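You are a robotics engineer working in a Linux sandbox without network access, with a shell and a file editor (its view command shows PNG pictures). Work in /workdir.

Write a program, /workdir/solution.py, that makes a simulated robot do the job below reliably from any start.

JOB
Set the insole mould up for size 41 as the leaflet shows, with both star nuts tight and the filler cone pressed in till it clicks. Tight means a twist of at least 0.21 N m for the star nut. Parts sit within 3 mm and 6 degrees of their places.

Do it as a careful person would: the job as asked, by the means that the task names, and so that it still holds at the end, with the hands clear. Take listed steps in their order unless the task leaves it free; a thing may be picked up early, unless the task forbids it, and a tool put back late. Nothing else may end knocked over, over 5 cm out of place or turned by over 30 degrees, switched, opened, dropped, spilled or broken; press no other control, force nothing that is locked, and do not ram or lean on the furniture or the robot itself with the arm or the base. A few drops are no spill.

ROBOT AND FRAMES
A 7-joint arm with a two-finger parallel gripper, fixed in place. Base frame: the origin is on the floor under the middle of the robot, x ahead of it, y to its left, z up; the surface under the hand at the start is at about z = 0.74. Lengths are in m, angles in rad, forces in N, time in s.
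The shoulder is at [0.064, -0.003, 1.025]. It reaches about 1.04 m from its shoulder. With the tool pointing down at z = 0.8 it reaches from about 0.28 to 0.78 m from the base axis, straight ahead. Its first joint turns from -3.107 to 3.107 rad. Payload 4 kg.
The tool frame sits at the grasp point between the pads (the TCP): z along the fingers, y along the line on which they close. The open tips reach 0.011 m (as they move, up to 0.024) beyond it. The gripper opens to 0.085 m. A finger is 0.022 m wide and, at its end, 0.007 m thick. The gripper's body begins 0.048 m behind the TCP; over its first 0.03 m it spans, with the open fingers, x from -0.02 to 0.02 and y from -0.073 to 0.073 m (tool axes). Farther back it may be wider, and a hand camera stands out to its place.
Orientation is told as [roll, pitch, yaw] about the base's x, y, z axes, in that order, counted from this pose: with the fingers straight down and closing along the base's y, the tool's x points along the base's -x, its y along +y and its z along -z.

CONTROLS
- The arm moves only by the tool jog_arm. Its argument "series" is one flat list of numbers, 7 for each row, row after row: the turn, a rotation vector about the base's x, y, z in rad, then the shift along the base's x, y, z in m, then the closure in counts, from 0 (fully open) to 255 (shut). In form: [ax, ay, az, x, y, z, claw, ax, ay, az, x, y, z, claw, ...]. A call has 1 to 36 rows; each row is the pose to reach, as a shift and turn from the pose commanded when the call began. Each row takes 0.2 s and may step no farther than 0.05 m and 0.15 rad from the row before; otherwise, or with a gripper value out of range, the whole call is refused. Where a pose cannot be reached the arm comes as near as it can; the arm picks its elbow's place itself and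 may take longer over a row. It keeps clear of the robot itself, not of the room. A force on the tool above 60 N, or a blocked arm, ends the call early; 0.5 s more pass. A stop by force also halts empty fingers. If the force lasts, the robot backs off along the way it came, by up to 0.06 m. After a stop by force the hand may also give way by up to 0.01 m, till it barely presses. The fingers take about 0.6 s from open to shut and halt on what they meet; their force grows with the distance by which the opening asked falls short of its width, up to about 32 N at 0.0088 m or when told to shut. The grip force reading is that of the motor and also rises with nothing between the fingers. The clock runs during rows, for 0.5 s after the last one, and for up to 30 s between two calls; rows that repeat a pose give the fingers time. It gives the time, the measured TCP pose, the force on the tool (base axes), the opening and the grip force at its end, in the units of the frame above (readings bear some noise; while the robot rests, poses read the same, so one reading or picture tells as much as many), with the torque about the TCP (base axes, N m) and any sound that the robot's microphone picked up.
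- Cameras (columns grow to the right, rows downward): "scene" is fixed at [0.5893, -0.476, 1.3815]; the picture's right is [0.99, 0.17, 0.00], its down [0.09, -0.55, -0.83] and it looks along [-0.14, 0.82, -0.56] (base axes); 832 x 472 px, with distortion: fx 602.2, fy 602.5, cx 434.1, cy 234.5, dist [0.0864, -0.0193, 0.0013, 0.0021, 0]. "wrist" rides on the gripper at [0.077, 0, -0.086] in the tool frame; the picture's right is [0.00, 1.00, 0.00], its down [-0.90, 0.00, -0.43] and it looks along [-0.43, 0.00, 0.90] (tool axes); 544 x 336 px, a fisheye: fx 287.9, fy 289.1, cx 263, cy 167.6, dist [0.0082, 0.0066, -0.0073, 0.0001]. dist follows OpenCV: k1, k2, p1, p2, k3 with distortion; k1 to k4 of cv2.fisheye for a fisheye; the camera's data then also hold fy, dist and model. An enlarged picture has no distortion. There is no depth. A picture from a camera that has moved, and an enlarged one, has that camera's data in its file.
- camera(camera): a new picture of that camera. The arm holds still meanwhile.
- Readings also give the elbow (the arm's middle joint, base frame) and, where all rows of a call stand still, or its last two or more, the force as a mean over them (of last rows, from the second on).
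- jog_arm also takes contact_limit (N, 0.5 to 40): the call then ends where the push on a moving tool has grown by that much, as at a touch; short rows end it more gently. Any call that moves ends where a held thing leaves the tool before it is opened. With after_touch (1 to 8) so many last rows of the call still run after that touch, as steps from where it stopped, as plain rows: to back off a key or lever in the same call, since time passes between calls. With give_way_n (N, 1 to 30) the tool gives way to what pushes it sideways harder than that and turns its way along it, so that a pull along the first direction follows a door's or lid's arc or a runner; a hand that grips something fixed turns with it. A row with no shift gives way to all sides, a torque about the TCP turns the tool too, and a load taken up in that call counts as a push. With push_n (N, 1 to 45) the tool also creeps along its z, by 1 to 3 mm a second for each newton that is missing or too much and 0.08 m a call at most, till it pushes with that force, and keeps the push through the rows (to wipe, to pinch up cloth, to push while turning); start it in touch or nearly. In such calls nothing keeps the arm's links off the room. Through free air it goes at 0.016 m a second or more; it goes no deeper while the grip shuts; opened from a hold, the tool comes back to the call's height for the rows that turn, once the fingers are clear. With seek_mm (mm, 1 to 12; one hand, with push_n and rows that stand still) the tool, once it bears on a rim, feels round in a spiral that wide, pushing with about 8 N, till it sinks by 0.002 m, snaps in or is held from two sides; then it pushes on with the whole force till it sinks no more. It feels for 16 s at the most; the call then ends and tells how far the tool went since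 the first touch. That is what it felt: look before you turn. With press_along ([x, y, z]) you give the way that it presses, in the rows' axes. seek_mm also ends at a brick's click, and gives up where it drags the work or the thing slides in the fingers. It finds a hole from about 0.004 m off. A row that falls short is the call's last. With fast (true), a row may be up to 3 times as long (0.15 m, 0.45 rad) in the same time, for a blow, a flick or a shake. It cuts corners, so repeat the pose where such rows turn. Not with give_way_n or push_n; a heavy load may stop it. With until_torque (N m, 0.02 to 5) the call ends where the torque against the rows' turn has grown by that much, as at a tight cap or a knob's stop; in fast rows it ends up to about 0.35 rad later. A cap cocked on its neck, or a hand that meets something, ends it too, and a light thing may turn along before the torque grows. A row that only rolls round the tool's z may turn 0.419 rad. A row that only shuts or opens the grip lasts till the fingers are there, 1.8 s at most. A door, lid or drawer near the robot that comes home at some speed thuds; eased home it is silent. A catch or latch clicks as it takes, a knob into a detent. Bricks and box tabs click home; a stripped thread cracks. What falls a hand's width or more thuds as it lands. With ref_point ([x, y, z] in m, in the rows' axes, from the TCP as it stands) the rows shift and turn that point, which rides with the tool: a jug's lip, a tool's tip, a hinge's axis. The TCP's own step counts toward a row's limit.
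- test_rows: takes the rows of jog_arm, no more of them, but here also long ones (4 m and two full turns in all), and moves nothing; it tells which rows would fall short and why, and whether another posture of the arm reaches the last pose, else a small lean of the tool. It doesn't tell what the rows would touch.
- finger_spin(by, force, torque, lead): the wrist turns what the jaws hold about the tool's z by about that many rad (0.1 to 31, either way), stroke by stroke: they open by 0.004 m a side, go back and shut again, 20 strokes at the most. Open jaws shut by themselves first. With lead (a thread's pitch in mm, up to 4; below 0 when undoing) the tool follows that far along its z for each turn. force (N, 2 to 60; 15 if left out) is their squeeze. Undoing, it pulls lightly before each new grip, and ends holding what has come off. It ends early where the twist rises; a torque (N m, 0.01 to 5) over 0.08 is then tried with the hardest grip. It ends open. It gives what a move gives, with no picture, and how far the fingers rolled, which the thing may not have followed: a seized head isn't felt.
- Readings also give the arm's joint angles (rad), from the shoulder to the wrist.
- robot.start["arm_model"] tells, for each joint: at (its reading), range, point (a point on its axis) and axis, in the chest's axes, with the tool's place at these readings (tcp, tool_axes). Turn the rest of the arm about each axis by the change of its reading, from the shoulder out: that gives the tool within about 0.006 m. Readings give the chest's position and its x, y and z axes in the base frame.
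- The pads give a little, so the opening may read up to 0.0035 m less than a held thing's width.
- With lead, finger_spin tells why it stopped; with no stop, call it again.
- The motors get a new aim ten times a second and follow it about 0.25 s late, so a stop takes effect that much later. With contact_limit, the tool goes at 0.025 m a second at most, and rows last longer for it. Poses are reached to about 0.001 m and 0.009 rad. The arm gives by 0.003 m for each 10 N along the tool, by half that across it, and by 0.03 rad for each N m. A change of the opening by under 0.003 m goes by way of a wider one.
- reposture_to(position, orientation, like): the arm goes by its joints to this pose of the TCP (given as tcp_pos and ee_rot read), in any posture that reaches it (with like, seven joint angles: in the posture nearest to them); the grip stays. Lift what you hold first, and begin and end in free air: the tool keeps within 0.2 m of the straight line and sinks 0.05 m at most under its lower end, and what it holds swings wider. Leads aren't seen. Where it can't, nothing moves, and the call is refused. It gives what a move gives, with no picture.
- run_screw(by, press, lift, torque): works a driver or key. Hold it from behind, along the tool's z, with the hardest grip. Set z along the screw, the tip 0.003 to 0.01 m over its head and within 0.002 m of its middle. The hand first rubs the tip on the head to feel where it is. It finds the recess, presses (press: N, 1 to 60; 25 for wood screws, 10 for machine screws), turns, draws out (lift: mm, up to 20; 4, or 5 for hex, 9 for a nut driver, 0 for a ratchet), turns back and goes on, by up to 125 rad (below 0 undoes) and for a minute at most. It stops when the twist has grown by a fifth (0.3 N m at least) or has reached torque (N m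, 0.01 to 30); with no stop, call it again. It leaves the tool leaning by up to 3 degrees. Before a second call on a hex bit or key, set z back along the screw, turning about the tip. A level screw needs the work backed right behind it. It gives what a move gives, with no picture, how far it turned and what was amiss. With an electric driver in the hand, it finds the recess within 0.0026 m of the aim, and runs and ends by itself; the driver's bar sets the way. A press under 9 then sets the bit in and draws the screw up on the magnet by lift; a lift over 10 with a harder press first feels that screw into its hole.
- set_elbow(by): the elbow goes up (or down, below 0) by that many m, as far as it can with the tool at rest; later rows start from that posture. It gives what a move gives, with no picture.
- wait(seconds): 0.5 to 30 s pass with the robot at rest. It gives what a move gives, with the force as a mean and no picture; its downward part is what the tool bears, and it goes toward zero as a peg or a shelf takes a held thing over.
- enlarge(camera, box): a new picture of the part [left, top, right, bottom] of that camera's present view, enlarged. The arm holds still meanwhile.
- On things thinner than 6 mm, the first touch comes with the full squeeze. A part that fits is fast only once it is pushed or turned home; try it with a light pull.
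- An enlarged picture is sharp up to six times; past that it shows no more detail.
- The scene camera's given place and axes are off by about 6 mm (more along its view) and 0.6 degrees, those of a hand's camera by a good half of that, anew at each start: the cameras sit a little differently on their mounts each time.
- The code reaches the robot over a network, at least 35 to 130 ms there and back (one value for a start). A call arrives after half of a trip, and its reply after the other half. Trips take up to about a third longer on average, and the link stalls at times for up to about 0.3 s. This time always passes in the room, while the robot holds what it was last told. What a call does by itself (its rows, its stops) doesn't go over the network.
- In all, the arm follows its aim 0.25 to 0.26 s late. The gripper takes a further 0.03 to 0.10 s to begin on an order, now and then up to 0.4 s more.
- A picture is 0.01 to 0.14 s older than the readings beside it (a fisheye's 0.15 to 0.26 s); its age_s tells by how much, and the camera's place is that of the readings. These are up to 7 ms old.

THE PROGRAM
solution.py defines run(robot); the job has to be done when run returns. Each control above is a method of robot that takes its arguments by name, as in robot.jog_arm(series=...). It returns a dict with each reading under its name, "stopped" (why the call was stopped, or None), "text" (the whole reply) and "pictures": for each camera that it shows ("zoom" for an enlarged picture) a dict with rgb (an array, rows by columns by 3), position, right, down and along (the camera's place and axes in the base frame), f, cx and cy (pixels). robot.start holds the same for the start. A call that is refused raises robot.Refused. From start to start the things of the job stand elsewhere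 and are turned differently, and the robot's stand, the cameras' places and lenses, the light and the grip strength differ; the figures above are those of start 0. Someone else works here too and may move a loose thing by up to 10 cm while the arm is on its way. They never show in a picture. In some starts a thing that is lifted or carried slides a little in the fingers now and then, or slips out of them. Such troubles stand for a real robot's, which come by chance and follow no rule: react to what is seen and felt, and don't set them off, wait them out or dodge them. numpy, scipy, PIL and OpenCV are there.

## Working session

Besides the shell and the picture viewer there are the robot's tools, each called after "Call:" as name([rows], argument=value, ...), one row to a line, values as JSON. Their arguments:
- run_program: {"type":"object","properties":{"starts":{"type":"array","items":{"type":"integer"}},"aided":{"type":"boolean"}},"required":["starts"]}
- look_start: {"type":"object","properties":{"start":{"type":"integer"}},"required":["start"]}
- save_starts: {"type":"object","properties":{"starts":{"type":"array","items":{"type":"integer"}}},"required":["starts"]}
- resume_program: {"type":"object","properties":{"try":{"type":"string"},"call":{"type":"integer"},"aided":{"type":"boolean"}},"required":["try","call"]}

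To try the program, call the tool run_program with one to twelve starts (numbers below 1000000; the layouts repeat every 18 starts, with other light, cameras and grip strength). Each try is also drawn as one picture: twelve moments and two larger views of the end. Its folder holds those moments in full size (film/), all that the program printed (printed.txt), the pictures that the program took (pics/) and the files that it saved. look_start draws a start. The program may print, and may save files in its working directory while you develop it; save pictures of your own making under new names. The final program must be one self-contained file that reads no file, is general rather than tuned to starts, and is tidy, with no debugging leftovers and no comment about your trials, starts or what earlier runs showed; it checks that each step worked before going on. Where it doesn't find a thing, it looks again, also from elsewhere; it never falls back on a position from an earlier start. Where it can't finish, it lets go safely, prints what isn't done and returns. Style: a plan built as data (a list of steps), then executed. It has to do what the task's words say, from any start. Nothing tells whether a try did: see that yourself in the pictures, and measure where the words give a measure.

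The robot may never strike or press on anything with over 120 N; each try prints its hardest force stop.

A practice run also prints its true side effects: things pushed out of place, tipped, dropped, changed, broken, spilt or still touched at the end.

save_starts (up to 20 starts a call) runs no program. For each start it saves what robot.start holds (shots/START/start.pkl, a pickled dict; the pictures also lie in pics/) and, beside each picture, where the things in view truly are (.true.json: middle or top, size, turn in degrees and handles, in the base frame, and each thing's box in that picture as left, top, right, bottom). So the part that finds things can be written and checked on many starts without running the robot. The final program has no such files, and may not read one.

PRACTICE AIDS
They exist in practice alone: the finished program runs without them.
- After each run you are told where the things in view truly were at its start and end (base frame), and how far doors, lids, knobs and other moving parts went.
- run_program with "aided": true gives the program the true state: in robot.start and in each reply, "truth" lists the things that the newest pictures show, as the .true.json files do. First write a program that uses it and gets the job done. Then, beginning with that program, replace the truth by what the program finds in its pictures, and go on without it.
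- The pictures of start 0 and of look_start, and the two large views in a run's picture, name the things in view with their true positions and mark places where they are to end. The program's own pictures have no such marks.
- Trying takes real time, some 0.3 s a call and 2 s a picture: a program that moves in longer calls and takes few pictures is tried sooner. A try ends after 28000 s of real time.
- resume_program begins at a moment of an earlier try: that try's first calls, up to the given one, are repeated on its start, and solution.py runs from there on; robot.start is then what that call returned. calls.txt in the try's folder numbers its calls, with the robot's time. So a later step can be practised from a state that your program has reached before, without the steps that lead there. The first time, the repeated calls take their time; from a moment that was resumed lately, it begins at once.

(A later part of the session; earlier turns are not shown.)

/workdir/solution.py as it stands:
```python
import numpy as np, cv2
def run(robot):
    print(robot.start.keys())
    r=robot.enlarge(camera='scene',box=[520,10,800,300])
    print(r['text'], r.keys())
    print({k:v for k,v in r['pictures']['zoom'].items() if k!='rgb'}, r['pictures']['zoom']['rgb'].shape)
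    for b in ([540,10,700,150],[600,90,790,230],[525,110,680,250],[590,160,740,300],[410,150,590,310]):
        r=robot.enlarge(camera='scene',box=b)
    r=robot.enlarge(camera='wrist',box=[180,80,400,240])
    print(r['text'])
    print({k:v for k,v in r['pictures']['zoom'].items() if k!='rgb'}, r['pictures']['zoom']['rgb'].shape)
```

```bash
cd /workdir; cat > dev/tab.py <<'E'
import json,pickle,collections
T=collections.defaultdict(list)
for i in range(18):
    d=pickle.load(open(f'shots/{i}/start.pkl','rb'));P=d['pictures']
    print(i,d['tcp_pos'],d['ee_rot'],d['arm_model']['point'][1],d['chest position'],P['scene']['position'],round(P['scene']['f']),round(P['wrist']['f']))
    s=json.load(open(f'shots/{i}/pics/000_scene.true.json'))['things']
    for t in s: T[t['name']].append((i,t['centre'],t['yaw'],t['tilt'],t['foot_top_z'],{k:v for k,v in t.items() if k not in('name','centre','yaw','tilt','foot_top_z','box','size')}))
for k,v in T.items():
    print(k)
    if k in ('gold size plug','ball core','guide pin','grey size plug'):
        print(set(str(r[1:]) for r in v)); continue
    for r in v: print('  ',*[str(x).replace(' ','') for x in r if x!={}])
E
python3 dev/tab.py; ls -R runs/002_start16
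```

```text
0 [0.3045, 0.3445, 1.0556] [0.0, 0.0, 0.0] [0.0643, -0.0032, 0.0] [0.0001, 0.0001, 1.0248] [ 0.5893 -0.476   1.3815] 602 288
1 [0.0821, 0.3672, 1.0849] [0.0, 0.0, 0.0] [0.0654, -0.0004, 0.0] [-0.0, 0.0, 1.0247] [ 0.533  -0.2296  1.6585] 457 288
2 [0.1646, 0.4292, 1.0777] [0.0, 0.0, 0.0] [0.0652, -0.0012, 0.0] [0.0002, -0.0003, 1.0248] [ 0.5707 -0.2592  1.6104] 564 288
3 [0.3048, 0.3443, 0.9869] [0.0, 0.0, 0.0] [0.0643, -0.0032, 0.0] [0.0, -0.0, 1.0248] [-0.4999  1.0913  1.6035] 639 288
4 [0.1929, 0.4173, 0.9916] [0.0, 0.0, 0.0] [0.0651, -0.0017, 0.0] [-0.0, -0.0001, 1.0249] [ 0.6118 -0.3211  1.5462] 541 288
5 [0.2946, 0.3444, 1.0889] [0.0, 0.0, 0.0] [0.0642, -0.0033, 0.0] [0.0002, 0.0003, 1.0247] [ 0.5556 -0.719   1.5708] 639 288
6 [0.2051, 0.3917, 1.0373] [0.0, 0.0, 0.0] [0.065, -0.0019, 0.0] [-0.0, -0.0001, 1.0248] [ 0.4096 -0.3351  1.4901] 531 288
7 [0.4256, 0.1744, 1.0635] [0.0, 0.0, 0.0] [0.06, -0.0054, 0.0] [-0.0, 0.0, 1.0246] [-0.4531  0.4563  1.5182] 519 288
8 [0.3349, 0.315, 0.9976] [0.0, 0.0, 0.0] [0.064, -0.0036, 0.0] [0.0001, -0.0, 1.0248] [ 0.8513 -0.3134  1.5211] 502 288
9 [0.4291, 0.1654, 1.0933] [0.0, 0.0, 0.0] [0.0602, -0.0054, 0.0] [0.0001, -0.0001, 1.025] [-0.4716  0.3155  1.5252] 550 288
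10 [0.1784, 0.4237, 1.0489] [0.0, 0.0, 0.0] [0.0652, -0.0014, 0.0] [0.0001, 0.0001, 1.0248] [ 0.3988 -0.2984  1.6362] 519 288
11 [0.3598, 0.2861, 1.0179] [0.0, 0.0, 0.0] [0.0634, -0.0042, 0.0] [-0.0, -0.0001, 1.0246] [ 0.4658 -0.5133  1.4484] 639 288
12 [0.1875, 0.3837, 1.0531] [0.0, 0.0, 0.0] [0.0651, -0.0017, 0.0] [-0.0001, -0.0, 1.0247] [ 0.6796 -0.3468  1.5627] 480 288
13 [0.1494, 0.4211, 1.0133] [0.0, 0.0, 0.0] [0.0652, -0.0012, 0.0] [-0.0, 0.0, 1.0248] [ 0.4824 -0.7186  1.6586] 639 288
14 [0.4195, 0.1883, 1.0926] [0.0, 0.0, 0.0] [0.0604, -0.0054, 0.0] [-0.0002, -0.0, 1.0248] [-0.3816  0.4258  1.5196] 543 288
15 [0.1598, 0.4538, 1.0531] [0.0, 0.0, 0.0] [0.0653, -0.0011, 0.0] [-0.0003, -0.0002, 1.0248] [ 0.53   -0.3703  1.3979] 527 288
16 [0.4198, 0.2344, 1.0799] [0.002, 0.0, 0.0] [0.0612, -0.0052, 0.0] [-0.0, -0.0002, 1.0248] [ 0.7296 -0.3208  1.4859] 589 288
17 [0.4175, 0.1925, 1.0813] [0.0, 0.0, 0.0] [0.0604, -0.0054, 0.0] [0.0001, 0.0, 1.0247] [ 0.4931 -0.7777  1.6555] 639 288
insole mould
   0 [0.426,0.403,0.767] -72.0 0 [0.74,0.794]
   1 [0.4,0.369,0.767] -137.0 0 [0.74,0.794]
   2 [0.481,0.51,0.767] -32.0 0 [0.74,0.794]
   3 [0.443,0.536,0.767] 137.0 0 [0.74,0.794]
   4 [0.449,0.423,0.767] -56.0 0 [0.74,0.794]
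   5 [0.426,0.469,0.767] -45.0 0 [0.74,0.794]
   6 [0.422,0.46,0.767] -56.0 0 [0.74,0.794]
   7 [0.462,0.433,0.767] -45.0 0 [0.74,0.794]
   8 [0.517,0.353,0.767] -24.0 0 [0.74,0.794]
   9 [0.353,0.479,0.767] -46.0 0 [0.74,0.794]
   10 [0.457,0.441,0.767] -44.0 0 [0.74,0.794]
   11 [0.455,0.377,0.767] -42.0 0 [0.74,0.794]
   12 [0.467,0.359,0.767] -45.0 0 [0.74,0.794]
   13 [0.495,0.39,0.767] -47.0 0 [0.74,0.794]
   14 [0.364,0.478,0.767] -137.0 0 [0.74,0.794]
   15 [0.387,0.459,0.767] 59.0 0 [0.74,0.794]
   16 [0.471,0.425,0.767] -42.0 0 [0.74,0.794]
   17 [0.486,0.386,0.767] -47.0 0 [0.74,0.794]
heel core
   0 [0.686,0.071,0.747] 23.0 0 [0.74,0.754]
   1 [0.577,0.365,0.747] 63.0 0 [0.74,0.754]
   2 [0.75,0.168,0.747] -8.0 0 [0.74,0.754]
   3 [0.76,0.332,0.765] -68.0 0 [0.758,0.772]
   4 [0.471,0.202,0.747] -68.0 0 [0.74,0.754]
   5 [0.441,0.158,0.747] 180.0 0 [0.74,0.754]
   6 [0.339,0.27,0.747] -115.0 0 [0.74,0.754]
   7 [0.353,0.231,0.747] 59.0 0 [0.74,0.754]
   8 [0.775,0.002,0.747] 137.0 180 [0.74,0.754]
   9 [0.219,0.443,0.747] 97.0 0 [0.74,0.754]
   10 [0.775,0.143,0.747] -136.0 0 [0.74,0.754]
   11 [0.38,0.204,0.747] -140.0 0 [0.74,0.754]
   12 [0.356,0.283,0.747] -73.0 0 [0.74,0.754]
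   13 [0.654,0.392,0.747] 0.0 0 [0.74,0.754]
   14 [0.371,0.221,0.747] -101.0 0 [0.74,0.754]
   15 [0.436,0.178,0.754] -46.0 90 [0.736,0.771]
   16 [0.783,0.173,0.747] 66.0 180 [0.74,0.754]
   17 [0.675,0.38,0.747] -160.0 0 [0.74,0.754]
arch core
   0 [0.806,0.274,0.747] 42.0 0 [0.74,0.754]
   1 [0.681,0.103,0.747] -70.0 0 [0.74,0.754]
   2 [0.636,0.097,0.747] 123.0 180 [0.74,0.754]
   3 [0.34,0.34,0.747] 153.0 0 [0.74,0.754]
   4 [0.635,0.239,0.765] 37.0 0 [0.758,0.772]
   5 [0.758,0.174,0.747] -153.0 0 [0.74,0.754]
   6 [0.621,0.37,0.75] 132.0 90 [0.74,0.761]
   7 [0.496,0.261,0.747] 136.0 0 [0.74,0.754]
   8 [0.5,0.01,0.747] 143.0 0 [0.74,0.754]
   9 [0.716,0.31,0.747] -96.0 0 [0.74,0.754]
   10 [0.655,0.429,0.747] -72.0 0 [0.74,0.754]
   11 [0.681,0.177,0.765] -29.0 0 [0.758,0.772]
   12 [0.755,0.183,0.765] -36.0 0 [0.758,0.772]
   13 [0.752,0.301,0.747] -31.0 0 [0.74,0.754]
   14 [0.8,0.296,0.747] -80.0 0 [0.74,0.754]
   15 [0.527,0.076,0.751] 12.0 90 [0.74,0.761]
   16 [0.757,0.324,0.747] 169.0 0 [0.74,0.754]
   17 [0.676,-0.033,0.747] -112.0 0 [0.74,0.754]
gold size plug
{'([0.633, 0.049, 0.765], -43.0, 0, [0.758, 0.772], {})', '([0.536, 0.083, 0.765], -45.0, 0, [0.758, 0.772], {})', '([0.487, 0.118, 0.765], -43.0, 0, [0.758, 0.772], {})', '([0.607, 0.083, 0.765], -45.0, 0, [0.758, 0.772], {})', '([0.642, -0.023, 0.765], -45.0, 0, [0.758, 0.772], {})', '([0.528, 0.074, 0.765], -45.0, 0, [0.758, 0.772], {})', '([0.594, 0.071, 0.765], -43.0, 0, [0.758, 0.772], {})', '([0.571, 0.119, 0.765], -45.0, 0, [0.758, 0.772], {})', '([0.594, 0.078, 0.765], -46.0, 0, [0.758, 0.772], {})', '([0.617, 0.048, 0.765], -48.0, 0, [0.758, 0.772], {})', '([0.607, 0.154, 0.765], -45.0, 0, [0.758, 0.772], {})', '([0.566, 0.194, 0.765], -47.0, 0, [0.758, 0.772], {})', '([0.593, 0.002, 0.765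], -44.0, 0, [0.758, 0.772], {})', '([0.588, 0.008, 0.765], -49.0, 0, [0.758, 0.772], {})'}
ball core
{'([0.572, 0.133, 0.765], -49.0, 0, [0.758, 0.772], {})', '([0.604, 0.172, 0.765], -43.0, 0, [0.758, 0.772], {})', '([0.545, 0.318, 0.765], -47.0, 0, [0.758, 0.772], {})', '([0.511, 0.207, 0.765], -45.0, 0, [0.758, 0.772], {})', '([0.458, 0.241, 0.765], -43.0, 0, [0.758, 0.772], {})', '([0.502, 0.198, 0.765], -45.0, 0, [0.758, 0.772], {})', '([0.582, 0.207, 0.765], -45.0, 0, [0.758, 0.772], {})', '([0.599, 0.172, 0.765], -48.0, 0, [0.758, 0.772], {})', '([0.547, 0.243, 0.765], -45.0, 0, [0.758, 0.772], {})', '([0.617, 0.101, 0.765], -45.0, 0, [0.758, 0.772], {})', '([0.566, 0.125, 0.765], -44.0, 0, [0.758, 0.772], {})', '([0.582, 0.278, 0.765], -45.0, 0, [0.758, 0.772], {})', '([0.566, 0.194, 0.765], -43.0, 0, [0.758, 0.772], {})', '([0.572, 0.202, 0.765], -46.0, 0, [0.758, 0.772], {})'}
toe core
   0 [0.706,0.247,0.765] -152.0 0 [0.758,0.772]
   1 [0.702,0.209,0.765] 8.0 0 [0.758,0.772]
   2 [0.676,0.156,0.747] 17.0 0 [0.74,0.754]
   3 [0.293,0.526,0.747] 130.0 0 [0.74,0.754]
   4 [0.767,0.333,0.747] 42.0 0 [0.74,0.754]
   5 [0.524,0.54,0.747] 120.0 0 [0.74,0.754]
   6 [0.236,0.359,0.747] 56.0 0 [0.74,0.754]
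   7 [0.424,0.3,0.747] 173.0 0 [0.74,0.754]
   8 [0.617,-0.086,0.747] -49.0 0 [0.74,0.754]
   9 [0.391,0.209,0.765] 169.0 0 [0.758,0.772]
   10 [0.709,0.156,0.765] 176.0 0 [0.758,0.772]
   11 [0.309,0.303,0.747] 46.0 0 [0.74,0.754]
   12 [0.777,0.095,0.747] -49.0 0 [0.74,0.754]
   13 [0.423,0.177,0.747] 84.0 0 [0.74,0.754]
   14 [0.332,0.29,0.747] -21.0 0 [0.74,0.754]
   15 [0.706,0.151,0.747] 66.0 180 [0.74,0.754]
   16 [0.486,0.222,0.747] 121.0 0 [0.74,0.754]
   17 [0.357,0.32,0.747] -116.0 0 [0.74,0.754]
guide pin
{'([0.639, 0.342, 0.767], 135.0, 0, [0.745, 0.79], {})', '([0.736, 0.15, 0.767], 131.0, 0, [0.745, 0.79], {})', '([0.674, 0.377, 0.767], 135.0, 0, [0.745, 0.79], {})', '([0.695, 0.267, 0.767], 132.0, 0, [0.745, 0.79], {})', '([0.641, 0.414, 0.767], 133.0, 0, [0.745, 0.79], {})', '([0.727, 0.227, 0.767], 137.0, 0, [0.745, 0.79], {})', '([0.745, 0.306, 0.767], 135.0, 0, [0.745, 0.79], {})', '([0.619, 0.275, 0.767], 137.0, 0, [0.745, 0.79], {})', '([0.78, 0.129, 0.767], 135.0, 0, [0.745, 0.79], {})', '([0.709, 0.271, 0.767], 135.0, 0, [0.745, 0.79], {})', '([0.603, 0.306, 0.767], 135.0, 0, [0.745, 0.79], {})', '([0.727, 0.157, 0.767], 136.0, 0, [0.745, 0.79], {})', '([0.674, 0.306, 0.767], 135.0, 0, [0.745, 0.79], {})', '([0.736, 0.227, 0.767], 134.0, 0, [0.745, 0.79], {})', '([0.745, 0.235, 0.767], 135.0, 0, [0.745, 0.79], {})', '([0.674, 0.235, 0.767], 135.0, 0, [0.745, 0.79], {})', '([0.709, 0.341, 0.767], 133.0, 0, [0.745, 0.79], {})', '([0.765, 0.206, 0.767], 137.0, 0, [0.745, 0.79], {})', '([0.665, 0.227, 0.767], 135.0, 0, [0.745, 0.79], {})', '([0.667, 0.299, 0.767], 134.0, 0, [0.745, 0.79], {})', '([0.594, 0.297, 0.767], 135.0, 0, [0.745, 0.79], {})', '([0.709, 0.2, 0.767], 135.0, 0, [0.745, 0.79], {})', '([0.546, 0.343, 0.767], 137.0, 0, [0.745, 0.79],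 {})', '([0.654, 0.296, 0.767], 137.0, 0, [0.745, 0.79], {})', '([0.655, 0.226, 0.767], 136.0, 0, [0.745, 0.79], {})', '([0.762, 0.193, 0.767], 132.0, 0, [0.745, 0.79], {})', '([0.692, 0.274, 0.767], 137.0, 0, [0.745, 0.79], {})', '([0.671, 0.225, 0.767], 131.0, 0, [0.745, 0.79], {})'}
clear mould plate
   0 [0.164,0.685,0.783] 45.0 0 [0.763,0.803]
   1 [0.055,0.728,0.768] -44.0 3 [0.74,0.797]
   2 [0.156,0.725,0.783] 45.0 0 [0.763,0.803]
   3 [0.171,0.769,0.783] 43.0 0 [0.763,0.803]
   4 [0.145,0.684,0.783] 56.0 0 [0.763,0.803]
   5 [0.149,0.676,0.783] 42.0 0 [0.763,0.803]
   6 [0.115,0.679,0.783] 43.0 0 [0.763,0.803]
   7 [0.149,0.729,0.769] 126.0 0 [0.749,0.789]
   8 [0.199,0.575,0.783] 45.0 0 [0.763,0.803]
   9 [0.068,0.686,0.783] 42.0 0 [0.763,0.803]
   10 [0.145,0.726,0.769] 119.0 0 [0.749,0.789]
   11 [0.182,0.604,0.783] 43.0 0 [0.763,0.803]
   12 [0.16,0.623,0.783] 35.0 0 [0.763,0.803]
   13 [0.225,0.627,0.783] 39.0 0 [0.763,0.803]
   14 [0.188,0.665,0.783] 45.0 0 [0.763,0.803]
   15 [0.176,0.683,0.783] 48.0 0 [0.763,0.803]
   16 [0.183,0.667,0.783] 49.0 0 [0.763,0.803]
   17 [0.233,0.593,0.769] 141.0 0 [0.749,0.789]
star nut
   0 [0.179,0.544,0.758] -87.0 0 [0.749,0.768]
   0 [0.592,0.476,0.749] -64.0 0 [0.74,0.759]
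   1 [0.266,0.525,0.749] 26.0 0 [0.74,0.759]
   1 [0.189,0.419,0.749] -125.0 0 [0.74,0.759]
   2 [0.197,0.507,0.749] 129.0 0 [0.74,0.759]
   2 [0.365,0.351,0.749] -103.0 0 [0.74,0.759]
   3 [0.225,0.606,0.758] -109.0 0 [0.749,0.768]
   3 [0.269,0.661,0.758] 176.0 0 [0.749,0.768]
   4 [0.443,0.622,0.749] -53.0 0 [0.74,0.759]
   4 [0.335,0.316,0.749] 48.0 0 [0.74,0.759]
   5 [0.33,0.373,0.749] 171.0 0 [0.74,0.759]
   5 [0.236,0.432,0.749] 32.0 0 [0.74,0.759]
   6 [0.295,0.636,0.758] 26.0 0 [0.749,0.768]
   6 [0.152,0.567,0.758] 126.0 0 [0.749,0.768]
   7 [0.364,0.334,0.749] -76.0 0 [0.74,0.759]
   7 [0.494,0.574,0.749] 17.0 0 [0.74,0.759]
   8 [0.412,0.213,0.749] 116.0 0 [0.74,0.759]
   8 [0.319,0.541,0.758] -127.0 0 [0.749,0.768]
   9 [0.254,0.388,0.749] 65.0 0 [0.74,0.759]
   9 [0.05,0.497,0.758] 126.0 0 [0.749,0.768]
   10 [0.305,0.4,0.749] 43.0 0 [0.74,0.759]
   10 [0.242,0.512,0.758] -51.0 0 [0.749,0.768]
   11 [0.284,0.383,0.749] 11.0 0 [0.74,0.759]
   11 [0.218,0.328,0.749] -25.0 0 [0.74,0.759]
   12 [0.453,0.551,0.749] -92.0 0 [0.74,0.759]
   12 [0.585,0.436,0.749] 143.0 0 [0.74,0.759]
   13 [0.37,0.31,0.749] -151.0 0 [0.74,0.759]
   13 [0.283,0.512,0.758] 12.0 0 [0.749,0.768]
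   14 [0.553,0.419,0.749] -27.0 0 [0.74,0.759]
   14 [0.266,0.56,0.758] 160.0 0 [0.749,0.768]
   15 [0.341,0.699,0.758] -53.0 0 [0.749,0.768]
   15 [0.17,0.498,0.758] -61.0 0 [0.749,0.768]
   16 [0.386,0.272,0.749] -36.0 0 [0.74,0.759]
   16 [0.308,0.403,0.749] 164.0 0 [0.74,0.759]
   17 [0.233,0.429,0.758] 22.0 0 [0.749,0.768]
   17 [0.468,0.212,0.749] 152.0 0 [0.74,0.759]
filler cone
   0 [0.805,0.144,0.764] 7.0 0 [0.74,0.789]
   1 [0.655,0.368,0.755] -56.0 75 [0.724,0.785]
   2 [0.839,0.246,0.764] 52.0 0 [0.74,0.789]
   3 [0.75,0.234,0.764] -117.0 0 [0.74,0.789]
   4 [0.817,0.249,0.764] -50.0 0 [0.74,0.789]
   5 [0.715,0.346,0.764] 10.0 0 [0.74,0.789]
   6 [0.458,0.085,0.764] -51.0 0 [0.74,0.789]
   7 [0.687,0.018,0.764] 128.0 0 [0.74,0.789]
   8 [0.432,0.128,0.764] 151.0 0 [0.74,0.789]
   9 [0.334,0.322,0.764] 4.0 0 [0.74,0.789]
   10 [0.361,0.276,0.764] 177.0 0 [0.74,0.789]
   11 [0.848,0.239,0.764] -91.0 0 [0.74,0.789]
   12 [0.698,-0.038,0.764] -97.0 0 [0.74,0.789]
   13 [0.839,0.269,0.755] 167.0 75 [0.722,0.787]
   14 [0.403,0.324,0.764] 164.0 0 [0.74,0.789]
   15 [0.483,0.321,0.764] -152.0 0 [0.74,0.789]
   16 [0.577,0.493,0.764] 47.0 0 [0.74,0.789]
   17 [0.864,0.134,0.764] 76.0 0 [0.74,0.789]
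grey size plug
{'([0.553, 0.122, 0.765], -46.0, 0, [0.758, 0.772], {})', '([0.525, 0.238, 0.765], -47.0, 0, [0.758, 0.772], {})', '([0.564, 0.126, 0.765], -45.0, 0, [0.758, 0.772], {})', '([0.443, 0.159, 0.765], -43.0, 0, [0.758, 0.772], {})', '([0.549, 0.053, 0.765], -49.0, 0, [0.758, 0.772], {})', '([0.577, 0.092, 0.765], -48.0, 0, [0.758, 0.772], {})', '([0.529, 0.161, 0.765], -45.0, 0, [0.758, 0.772], {})'}
mould lid board
   1 [0.147,0.635,0.751] -45.0 0 [0.74,0.763]
   2 [0.186,0.695,0.751] -45.0 0 [0.74,0.763]
   4 [0.18,0.661,0.751] -34.0 0 [0.74,0.763]
   6 [0.144,0.649,0.751] -47.0 0 [0.74,0.763]
   8 [0.228,0.546,0.751] -45.0 0 [0.74,0.763]
   10 [0.215,0.629,0.751] -41.0 0 [0.74,0.763]
   11 [0.21,0.574,0.751] -47.0 0 [0.74,0.763]
   12 [0.184,0.588,0.751] -55.0 0 [0.74,0.763]
   13 [0.252,0.594,0.751] -51.0 0 [0.74,0.763]
   15 [0.207,0.655,0.751] -42.0 0 [0.74,0.763]
mould parts board
   3 [0.602,0.309,0.749] -47.0 0 [0.74,0.758]
   7 [0.629,0.194,0.749] -46.0 0 [0.74,0.758]
   9 [0.515,0.236,0.749] -43.0 0 [0.74,0.758]
   11 [0.628,0.122,0.749] -49.0 0 [0.74,0.758]
   14 [0.639,0.2,0.749] -45.0 0 [0.74,0.758]
   16 [0.639,0.2,0.749] -45.0 0 [0.74,0.758]
   17 [0.655,0.163,0.749] -48.0 0 [0.74,0.758]
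mould leaflet
   8 [0.703,0.516,0.873] -42.0 0 [0.74,1.005]
   11 [0.608,0.593,0.873] -49.0 0 [0.74,1.005]
runs/002_start16:
calls.txt
film
film.png
pics
printed.txt
solution.py

runs/002_start16/film:
00_0s.png
01_0s.png
02_0s.png
03_0s.png
04_0s.png
05_0s.png
06_0s.png
07_0s.png
08_0s.png
09_0s.png
10_0s.png
11_0s.png

runs/002_start16/pics:
000_scene.json
000_scene.png
000_wrist.json
000_wrist.png
001_zoom.json
001_zoom.png
002_zoom.json
002_zoom.png
003_zoom.json
003_zoom.png
004_zoom.json
004_zoom.png
005_zoom.json
005_zoom.png
006_zoom.json
006_zoom.png
007_zoom.json
007_zoom.png
```

View /workdir/runs/002_start16/pics/001_zoom.png

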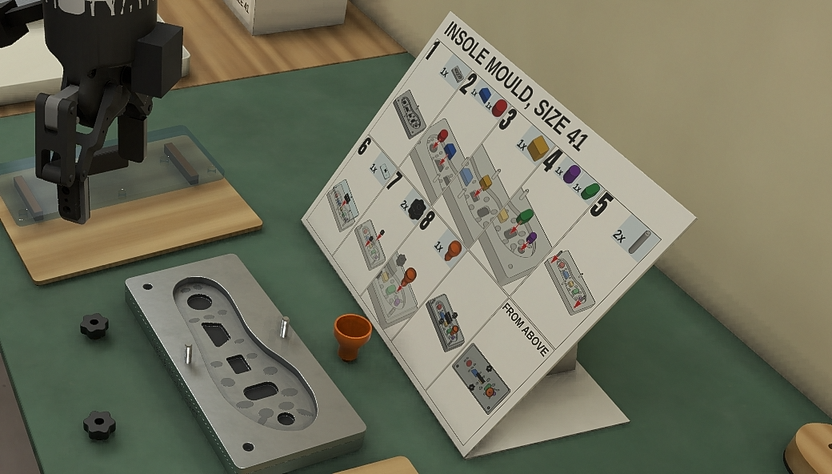

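View /workdir/runs/002_start16/pics/007_zoom.png

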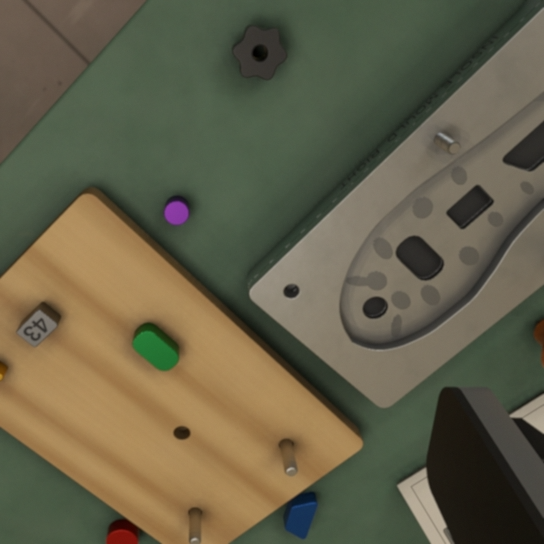

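View /workdir/runs/002_start16/film.png

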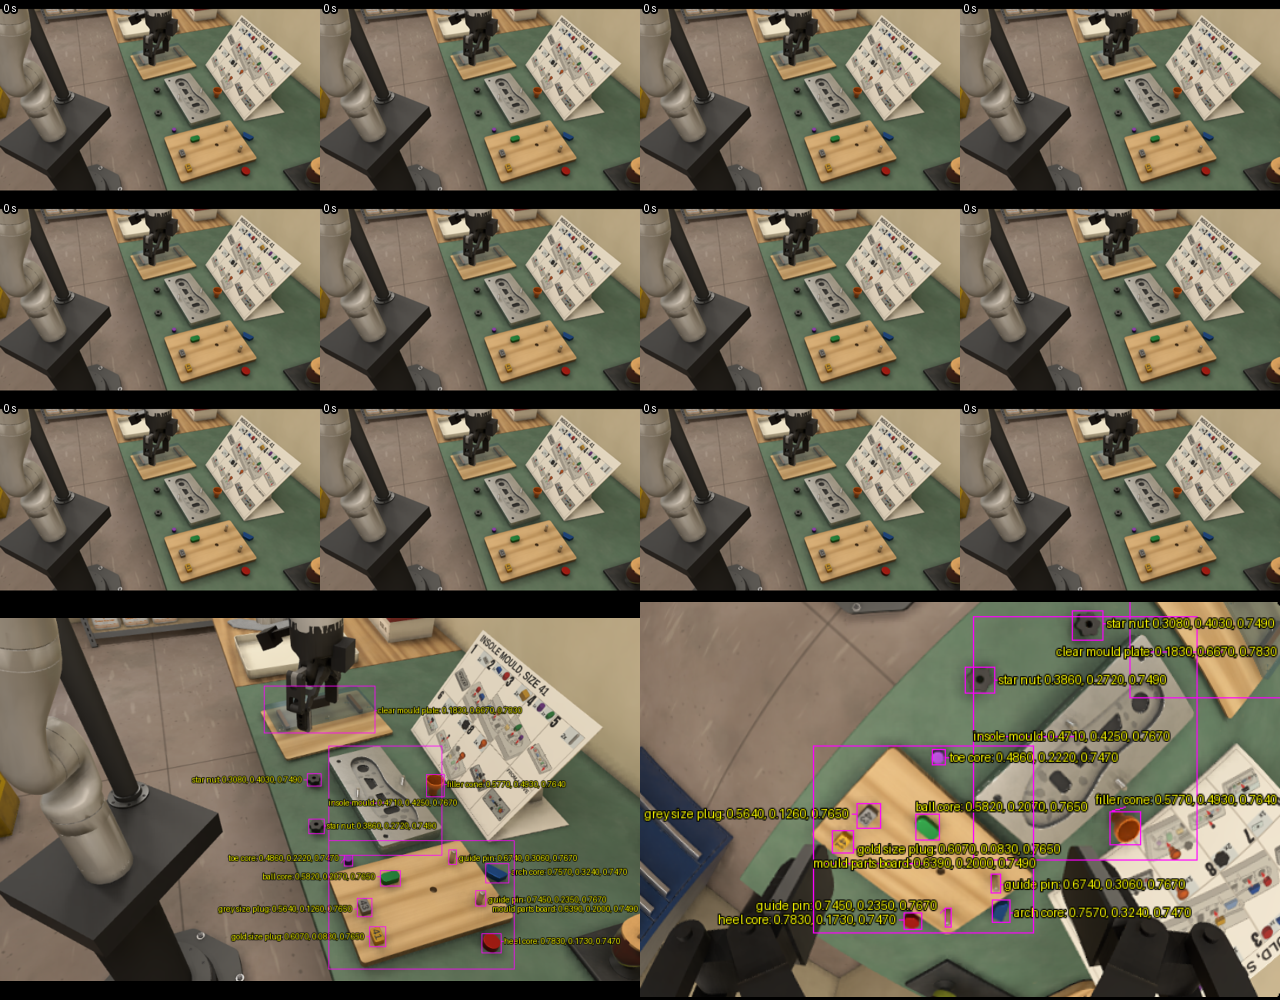

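```bash
cd /workdir; cat > dev/base.py <<'E'
import numpy as np, cv2, pickle
from scipy.spatial.transform import Rotation as Rot
R0=np.diag([-1.,1,-1])
def rz(a): return Rot.from_rotvec([0,0,a]).as_matrix()
def down(yaw,tilt=0): return rz(yaw)@Rot.from_rotvec([0,tilt,0]).as_matrix()@R0
CAM=np.array([.077,0,-.086]); LOOK=np.array([-.43,0,.903])
class Arm:
    def __init__(s,robot):
        s.r=robot; s.claw=0; s.take(robot.start); s.log=[]
    def take(s,r):
        s.last=r
        if 'tcp_pos' in r:
            s.p=np.array(r['tcp_pos']); s.R=Rot.from_euler('xyz',r['ee_rot']).as_matrix()@R0; s.q=np.array(r['joint angles'])
        return r
    def rows(s,p,R,step=.04,astep=.14,claw=None,hold=0):
        d=np.array(p)-s.p; w=Rot.from_matrix(R@s.R.T).as_rotvec()
        n=int(max(1,np.ceil(np.linalg.norm(d)/step),np.ceil(np.linalg.norm(w)/astep)))
        c=s.claw if claw is None else claw
        rows=[[*(w*k/n),*(d*k/n),c] for k in range(1,n+1)]
        return rows+[rows[-1]]*hold
    def go(s,p,R=None,step=.04,astep=.14,claw=None,hold=0,**kw):
        R=s.R if R is None else R
        rows=s.rows(p,R,step,astep,claw,hold)
        if claw is not None: s.claw=claw
        r=s.take(s.r.jog_arm(series=[float(x) for row in rows for x in row],**kw))
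        return r
    def view(s,target,R,dist):
        p=np.array(target)-R@LOOK*dist-R@CAM
        return s.go(p,R)
    def pic(s,box=None,cam='wrist'):
        r=s.r.camera(camera=cam) if box is None else s.r.enlarge(camera=cam,box=box)
        s.tr=r.get('truth')
        return r['pictures'][cam if box is None else 'zoom']
def thing(robot,name,k=0):
    t=robot.start['truth']
    if isinstance(t,dict): t=t.get('things',t)
    return [x for x in t if x['name']==name][k]
E
cat > dev/e1.py <<'E'
def run(robot):
    a=Arm(robot)
    print(type(robot.start['truth']), str(robot.start['truth'])[:300])
    L=np.array([.655,.61,.873])
    R=down(np.radians(45),-np.radians(25))
    r=a.view(L,R,.36); print(r['text'], list(r.get('pictures',{})))
    a.pic()
    for b in ([120,20,290,170],[250,20,420,170],[120,130,290,280],[250,130,420,280]): a.pic(b)
    m=thing(robot,'insole mould')
    R=down(np.radians(45),np.radians(25))
    r=a.view([*m['centre'][:2],.77],R,.3); print(r['text'])
    a.pic(); a.pic([100,60,280,240]);a.pic([250,60,430,240])
    m=thing(robot,'clear mould plate')
    R=down(np.radians(135),np.radians(25))
    r=a.view([*m['centre'][:2],.77],R,.3); print(r['text'])
    a.pic(); a.pic([100,60,280,240]);a.pic([250,60,430,240])
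E
cat dev/base.py dev/e1.py > solution.py
```

```text
(no output)
```

Call:
run_program(starts=[16], aided=true)

```text
start 16: the program ran to its end; ended at 7 s after 14 calls; force stops 0; side effects: none; picture: runs/003_start16/film.png
truly, at the start (base frame, m): insole mould middle [0.471, 0.425, 0.767], turned -42.0 degrees; heel core middle [0.783, 0.173, 0.747], turned 66.0 degrees; arch core middle [0.757, 0.324, 0.747], turned 169.0 degrees; gold size plug middle [0.607, 0.083, 0.765], turned -45.0 degrees; ball core middle [0.582, 0.207, 0.765], turned -45.0 degrees; toe core middle [0.486, 0.222, 0.747], turned 121.0 degrees; guide pin middle [0.674, 0.306, 0.767], turned 135.0 degrees; guide pin middle [0.745, 0.235, 0.767], turned 135.0 degrees; clear mould plate middle [0.183, 0.667, 0.783], turned 49.0 degrees; star nut middle [0.386, 0.272, 0.749], turned -36.0 degrees; star nut middle [0.308, 0.403, 0.749], turned 164.0 degrees; filler cone middle [0.577, 0.493, 0.764], turned 47.0 degrees; grey size plug middle [0.564, 0.126, 0.765], turned -45.0 degrees; mould parts board middle [0.639, 0.2, 0.749], turned -45.0 degrees
truly, at the end (base frame, m): insole mould middle [0.471, 0.425, 0.767], turned -42.0 degrees; heel core middle [0.783, 0.173, 0.747], turned 66.0 degrees; arch core middle [0.757, 0.324, 0.747], turned 169.0 degrees; gold size plug middle [0.607, 0.083, 0.765], turned -45.0 degrees; ball core middle [0.582, 0.207, 0.765], turned -45.0 degrees; toe core middle [0.486, 0.222, 0.747], turned 121.0 degrees; guide pin middle [0.674, 0.306, 0.767], turned 135.0 degrees; guide pin middle [0.745, 0.235, 0.767], turned 135.0 degrees; clear mould plate middle [0.183, 0.667, 0.783], turned 49.0 degrees; star nut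 middle [0.386, 0.272, 0.749], turned -36.0 degrees; star nut middle [0.308, 0.403, 0.749], turned 164.0 degrees; filler cone middle [0.577, 0.493, 0.764], turned 47.0 degrees; mould leaflet middle [0.656, 0.624, 0.873], turned -48.0 degrees; mould lid board middle [0.215, 0.64, 0.751], turned -41.0 degrees; mould parts board middle [0.639, 0.2, 0.749], turned -45.0 degrees; grey size plug middle [0.564, 0.126, 0.765], turned -45.0 degrees
<class 'list'> [{'name': 'insole mould', 'centre': [0.471, 0.425, 0.767], 'size': [0.31, 0.144, 0.054], 'yaw': -42.0, 'tilt': 0, 'foot_top_z': [0.74, 0.794]}, {'name': 'heel core', 'centre': [0.783, 0.173, 0.747], 'size': [0.028, 0.028, 0.014], 'yaw': 66.0, 'tilt': 180, 'foot_top_z': [0.74, 0.754]}, {'name': 'arch
clock: 2.1
tcp_pos: [0.5349, 0.4865, 1.0551]
ee_rot: [-0.005, -0.436, 0.787]
contact_force: [-0.1, -0.5, -0.3]
moment: [-0.03, -0.02, 0.03]
width: 0.0853
gripper_force: 0.1
joint angles: [0.504, 0.674, -0.628, 1.075, 0.506, 1.08, 2.841]
elbow: [0.2895, 0.1187, 1.358]
joints allow a turn about the tool's z of: [6.283, -0.349]
chest position: [-0.0, -0.0002, 1.0248]
chest axes: [[1.0, 0.0, 0.0], [0.0, 1.0, 0.0], [0.0, 0.0, 1.0]] []
clock: 4.5
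tcp_pos: [0.5096, 0.4647, 0.9967]
ee_rot: [0.002, 0.098, 0.789]
contact_force: [0.3, -0.2, 0.2]
moment: [0.01, -0.02, 0.01]
width: 0.0853
gripper_force: 0.1
joint angles: [0.756, 1.14, -0.726, 0.155, 0.677, 1.981, 3.063]
elbow: [0.3387, 0.256, 1.2036]
out of reach, approached as far as the arm can: row 5 (row 5: joint 7 at its end (1 is at the shoulder); short by 0.01 m and 0.087 rad)
joints allow a turn about the tool's z of: [6.109, 0.0]
chest position: [-0.0, -0.0002, 1.0248]
chest axes: [[1.0, 0.0, 0.0], [0.0, 1.0, 0.0], [0.0, 0.0, 1.0]]
clock: 6.8
tcp_pos: [0.4587, 0.4932, 0.9913]
ee_rot: [-0.033, 0.131, 0.988]
contact_force: [0.0, 0.4, 0.3]
moment: [0.03, -0.02, -0.06]
width: 0.0853
gripper_force: 0.1
joint angles: [0.799, 1.192, -1.491, 0.276, 1.407, 2.047, 3.047]
elbow: [0.3389, 0.2693, 1.1887]
out of reach, approached as far as the arm can: row 2 (row 2: joint 6, 7 at its end (1 is at the shoulder); short by 0.012 m and 0.052 rad)
joints allow a turn about the tool's z of: [6.109, 0.0]
chest position: [-0.0, -0.0002, 1.0248]
chest axes: [[1.0, 0.0, 0.0], [0.0, 1.0, 0.0], [0.0, 0.0, 1.0]]
```

```bash
cd /workdir; cat > dev/mont.py <<'E'
import sys,cv2,numpy as np,glob
# mont.py out cols size files...
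out,cols,size=sys.argv[1],int(sys.argv[2]),int(sys.argv[3]); fs=sys.argv[4:]
ims=[]
for f in fs:
    i=cv2.imread(f); s=size/i.shape[1]; i=cv2.resize(i,None,fx=s,fy=s,interpolation=cv2.INTER_AREA if s<1 else cv2.INTER_CUBIC)
    lab='/'.join(f.replace('/pics','').replace('.png','').split('/')[-2:])
    cv2.putText(i,lab,(3,12),0,.4,(0,255,255),1); ims.append(i)
rows=[]
for k in range(0,len(ims),cols):
    r=ims[k:k+cols]; H=max(i.shape[0] for i in r)
    r=[cv2.copyMakeBorder(i,0,H-i.shape[0],0,size-i.shape[1],0) for i in r]
    r+= [np.zeros((H,size,3),np.uint8)]*(cols-len(r))
    rows.append(np.hstack(r))
cv2.imwrite(out,np.vstack(rows))
E
ls runs/003_start16/pics/*.png; python3 dev/mont.py dev/v/a.png 3 544 runs/003_start16/pics/00[1-8]*.png
```

```text
runs/003_start16/pics/000_scene.png
runs/003_start16/pics/000_wrist.png
runs/003_start16/pics/002_wrist.png
runs/003_start16/pics/003_zoom.png
runs/003_start16/pics/004_zoom.png
runs/003_start16/pics/005_zoom.png
runs/003_start16/pics/006_zoom.png
runs/003_start16/pics/008_wrist.png
runs/003_start16/pics/009_zoom.png
runs/003_start16/pics/010_zoom.png
runs/003_start16/pics/013_wrist.png
runs/003_start16/pics/014_zoom.png
runs/003_start16/pics/015_zoom.png
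```

View /workdir/dev/v/a.png

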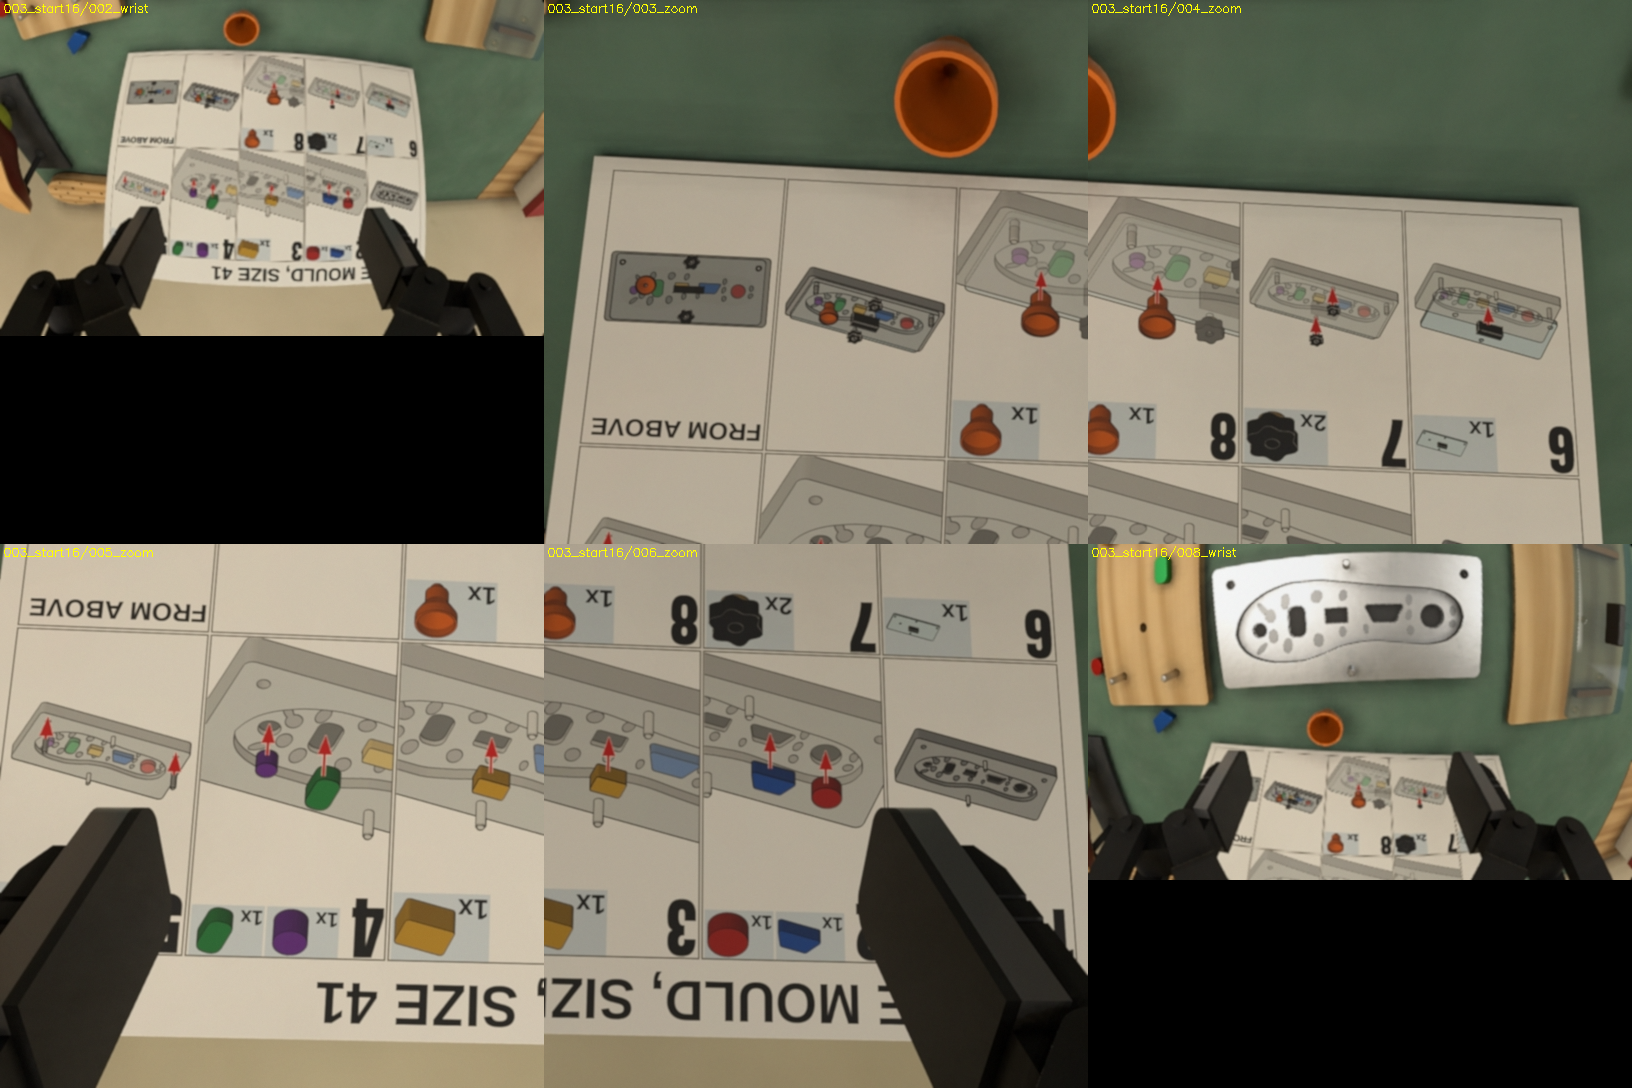

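```bash
cd /workdir; cat >> dev/base.py <<'E'
def pix(cam,P):
    d=np.atleast_2d(P)-cam['position']; x,y,z=d@cam['right'],d@cam['down'],d@cam['along']
    r=np.hypot(x,y)+1e-12; th=np.arctan2(r,z); k=cam['dist']
    t=th*(1+k[0]*th**2+k[1]*th**4+k[2]*th**6+k[3]*th**8)
    return np.c_[cam['cx']+cam['f']*t*x/r,cam['cy']+cam['fy']*t*y/r]
def wcam(a):
    c=dict(a.r.start['pictures']['wrist']); c['position']=a.p+a.R@CAM
    c['right']=a.R@[0,1,0];c['down']=a.R@[-.9025,0,-.4305];c['along']=a.R@[-.4305,0,.9025]
    return c
def zoom(a,P,rad):
    c=wcam(a); u=pix(c,P)[0]; h=max(rad/np.linalg.norm(P-c['position'])*c['f'],20)
    b=[max(0,u[0]-h),max(0,u[1]-h),min(544,u[0]+h),min(336,u[1]+h)]
    p=a.pic([int(round(x)) for x in b]); a.log.append((a.p,a.R,p)); return p
def turn(a,p,yaw,tilt=0):
    """yaw is relative to the azimuth of p, in (-6.1,-.1)"""
    az=np.arctan2(p[1],p[0]); y0=a.q[0]+a.q[6]-np.pi
    f=a.R@[-1,0,0]; yc=np.arctan2(f[1],f[0]); az0=np.arctan2(a.p[1],a.p[0])
    yc=az0-((az0-yc)%(2*np.pi)); yt=az-((az-yaw)%(2*np.pi))
    n=int(max(1,np.ceil(abs(yt-yc)/.13),np.ceil(np.linalg.norm(p-a.p)/.04)))
    p0=a.p.copy(); ks=list(range(1,n+1))
    while ks:
        ch,ks=ks[:36],ks[36:]; rows=[]
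        for k in ch:
            R=down(yc+(yt-yc)*k/n); w=Rot.from_matrix(R@a.R.T).as_rotvec()
            if rows and np.dot(w,rows[-1][:3])<0 and np.linalg.norm(w)>2: w=w*(1-2*np.pi/np.linalg.norm(w))
            rows.append([*w,*(p0+(p-p0)*k/n-a.p),a.claw])
        r=a.take(a.r.jog_arm(series=[float(x) for row in rows for x in row]))
        if r['stopped'] or 'short' in r['text']: print(r['text'])
    if tilt: a.go(p,down(yaw,tilt))
def look(a,T,yaw,h,ahead=.03):
    """camera h over T, T 'ahead' in front of its nadir"""
    R=down(yaw); p=np.array(T)+[0,0,h]+R@[ahead,0,0]-R@CAM
    turn(a,p,yaw)
E
cat > dev/e2.py <<'E'
def run(robot):
    a=Arm(robot)
    m=thing(robot,'insole mould'); c=np.array([*m['centre'][:2],.77]); y=np.radians(m['yaw']); ex=np.array([np.cos(y),np.sin(y),0])
    for yaw in (30,-45,-135,-225):
        look(a,c,np.radians(yaw),.26,.05)
        a.log.append((a.p,a.R,a.pic()))
        for s in (-.1,0,.1): zoom(a,c+ex*s,.075)
    m=thing(robot,'clear mould plate'); c=np.array([*m['centre'][:2],.775]); y=np.radians(m['yaw']); ex=np.array([np.cos(y),np.sin(y),0])
    for yaw in (-225,-135,-45,45):
        look(a,c,np.radians(yaw),.26,.05)
        a.log.append((a.p,a.R,a.pic()))
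        for s in (-.1,0,.1): zoom(a,c+ex*s,.075)
    pickle.dump(a.log,open('log.pkl','wb'))
E
cat dev/base.py dev/e2.py > solution.py
```

```text
(no output)
```

Call:
run_program(starts=[16], aided=true)

```text
start 16: the program ran to its end; ended at 27 s after 40 calls; force stops 0; side effects: none; picture: runs/004_start16/film.png
truly, at the start (base frame, m): insole mould middle [0.471, 0.425, 0.767], turned -42.0 degrees; heel core middle [0.783, 0.173, 0.747], turned 66.0 degrees; arch core middle [0.757, 0.324, 0.747], turned 169.0 degrees; gold size plug middle [0.607, 0.083, 0.765], turned -45.0 degrees; ball core middle [0.582, 0.207, 0.765], turned -45.0 degrees; toe core middle [0.486, 0.222, 0.747], turned 121.0 degrees; guide pin middle [0.674, 0.306, 0.767], turned 135.0 degrees; guide pin middle [0.745, 0.235, 0.767], turned 135.0 degrees; clear mould plate middle [0.183, 0.667, 0.783], turned 49.0 degrees; star nut middle [0.386, 0.272, 0.749], turned -36.0 degrees; star nut middle [0.308, 0.403, 0.749], turned 164.0 degrees; filler cone middle [0.577, 0.493, 0.764], turned 47.0 degrees; grey size plug middle [0.564, 0.126, 0.765], turned -45.0 degrees; mould parts board middle [0.639, 0.2, 0.749], turned -45.0 degrees
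truly, at the end (base frame, m): insole mould middle [0.471, 0.425, 0.767], turned -42.0 degrees; heel core middle [0.783, 0.173, 0.747], turned 66.0 degrees; arch core middle [0.757, 0.324, 0.747], turned 169.0 degrees; gold size plug middle [0.607, 0.083, 0.765], turned -45.0 degrees; ball core middle [0.582, 0.207, 0.765], turned -45.0 degrees; toe core middle [0.486, 0.222, 0.747], turned 121.0 degrees; guide pin middle [0.674, 0.306, 0.767], turned 135.0 degrees; guide pin middle [0.745, 0.235, 0.767], turned 135.0 degrees; clear mould plate middle [0.183, 0.667, 0.783], turned 49.0 degrees; star nut middle [0.386, 0.272, 0.749], turned -36.0 degrees; star nut middle [0.308, 0.403, 0.749], turned 164.0 degrees; filler cone middle [0.577, 0.493, 0.764], turned 47.0 degrees; mould lid board middle [0.215, 0.64, 0.751], turned -41.0 degrees; cream tray middle [-0.072, 0.967, 0.757], turned -45.0 degrees
```

```bash
cd /workdir; ls runs/004*/ runs/004*/pics | grep -v json | tr '\n' ' '
```

```text
runs/004_start16/: calls.txt film film.png log.pkl pics printed.txt solution.py  runs/004_start16/pics: 000_scene.png 000_wrist.png 002_wrist.png 003_zoom.png 004_zoom.png 005_zoom.png 008_wrist.png 009_zoom.png 010_zoom.png 011_zoom.png 013_wrist.png 014_zoom.png 015_zoom.png 016_zoom.png 019_wrist.png 020_zoom.png 021_zoom.png 022_zoom.png 024_wrist.png 025_zoom.png 026_zoom.png 027_zoom.png 030_wrist.png 031_zoom.png 032_zoom.png 033_zoom.png 035_wrist.png 036_zoom.png 037_zoom.png 038_zoom.png 041_wrist.png 042_zoom.png 043_zoom.png 044_zoom.png 
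```

```bash
cd /workdir; cd runs/004_start16/pics; python3 ../../../dev/mont.py ../../../dev/v/a.png 3 544 003_zoom.png 004_zoom.png 005_zoom.png 014_zoom.png 015_zoom.png 016_zoom.png;  python3 ../../../dev/mont.py ../../../dev/v/b.png 3 544 025_zoom.png 026_zoom.png 027_zoom.png 031_zoom.png 032_zoom.png 033_zoom.png
```

```text
(no output)
```

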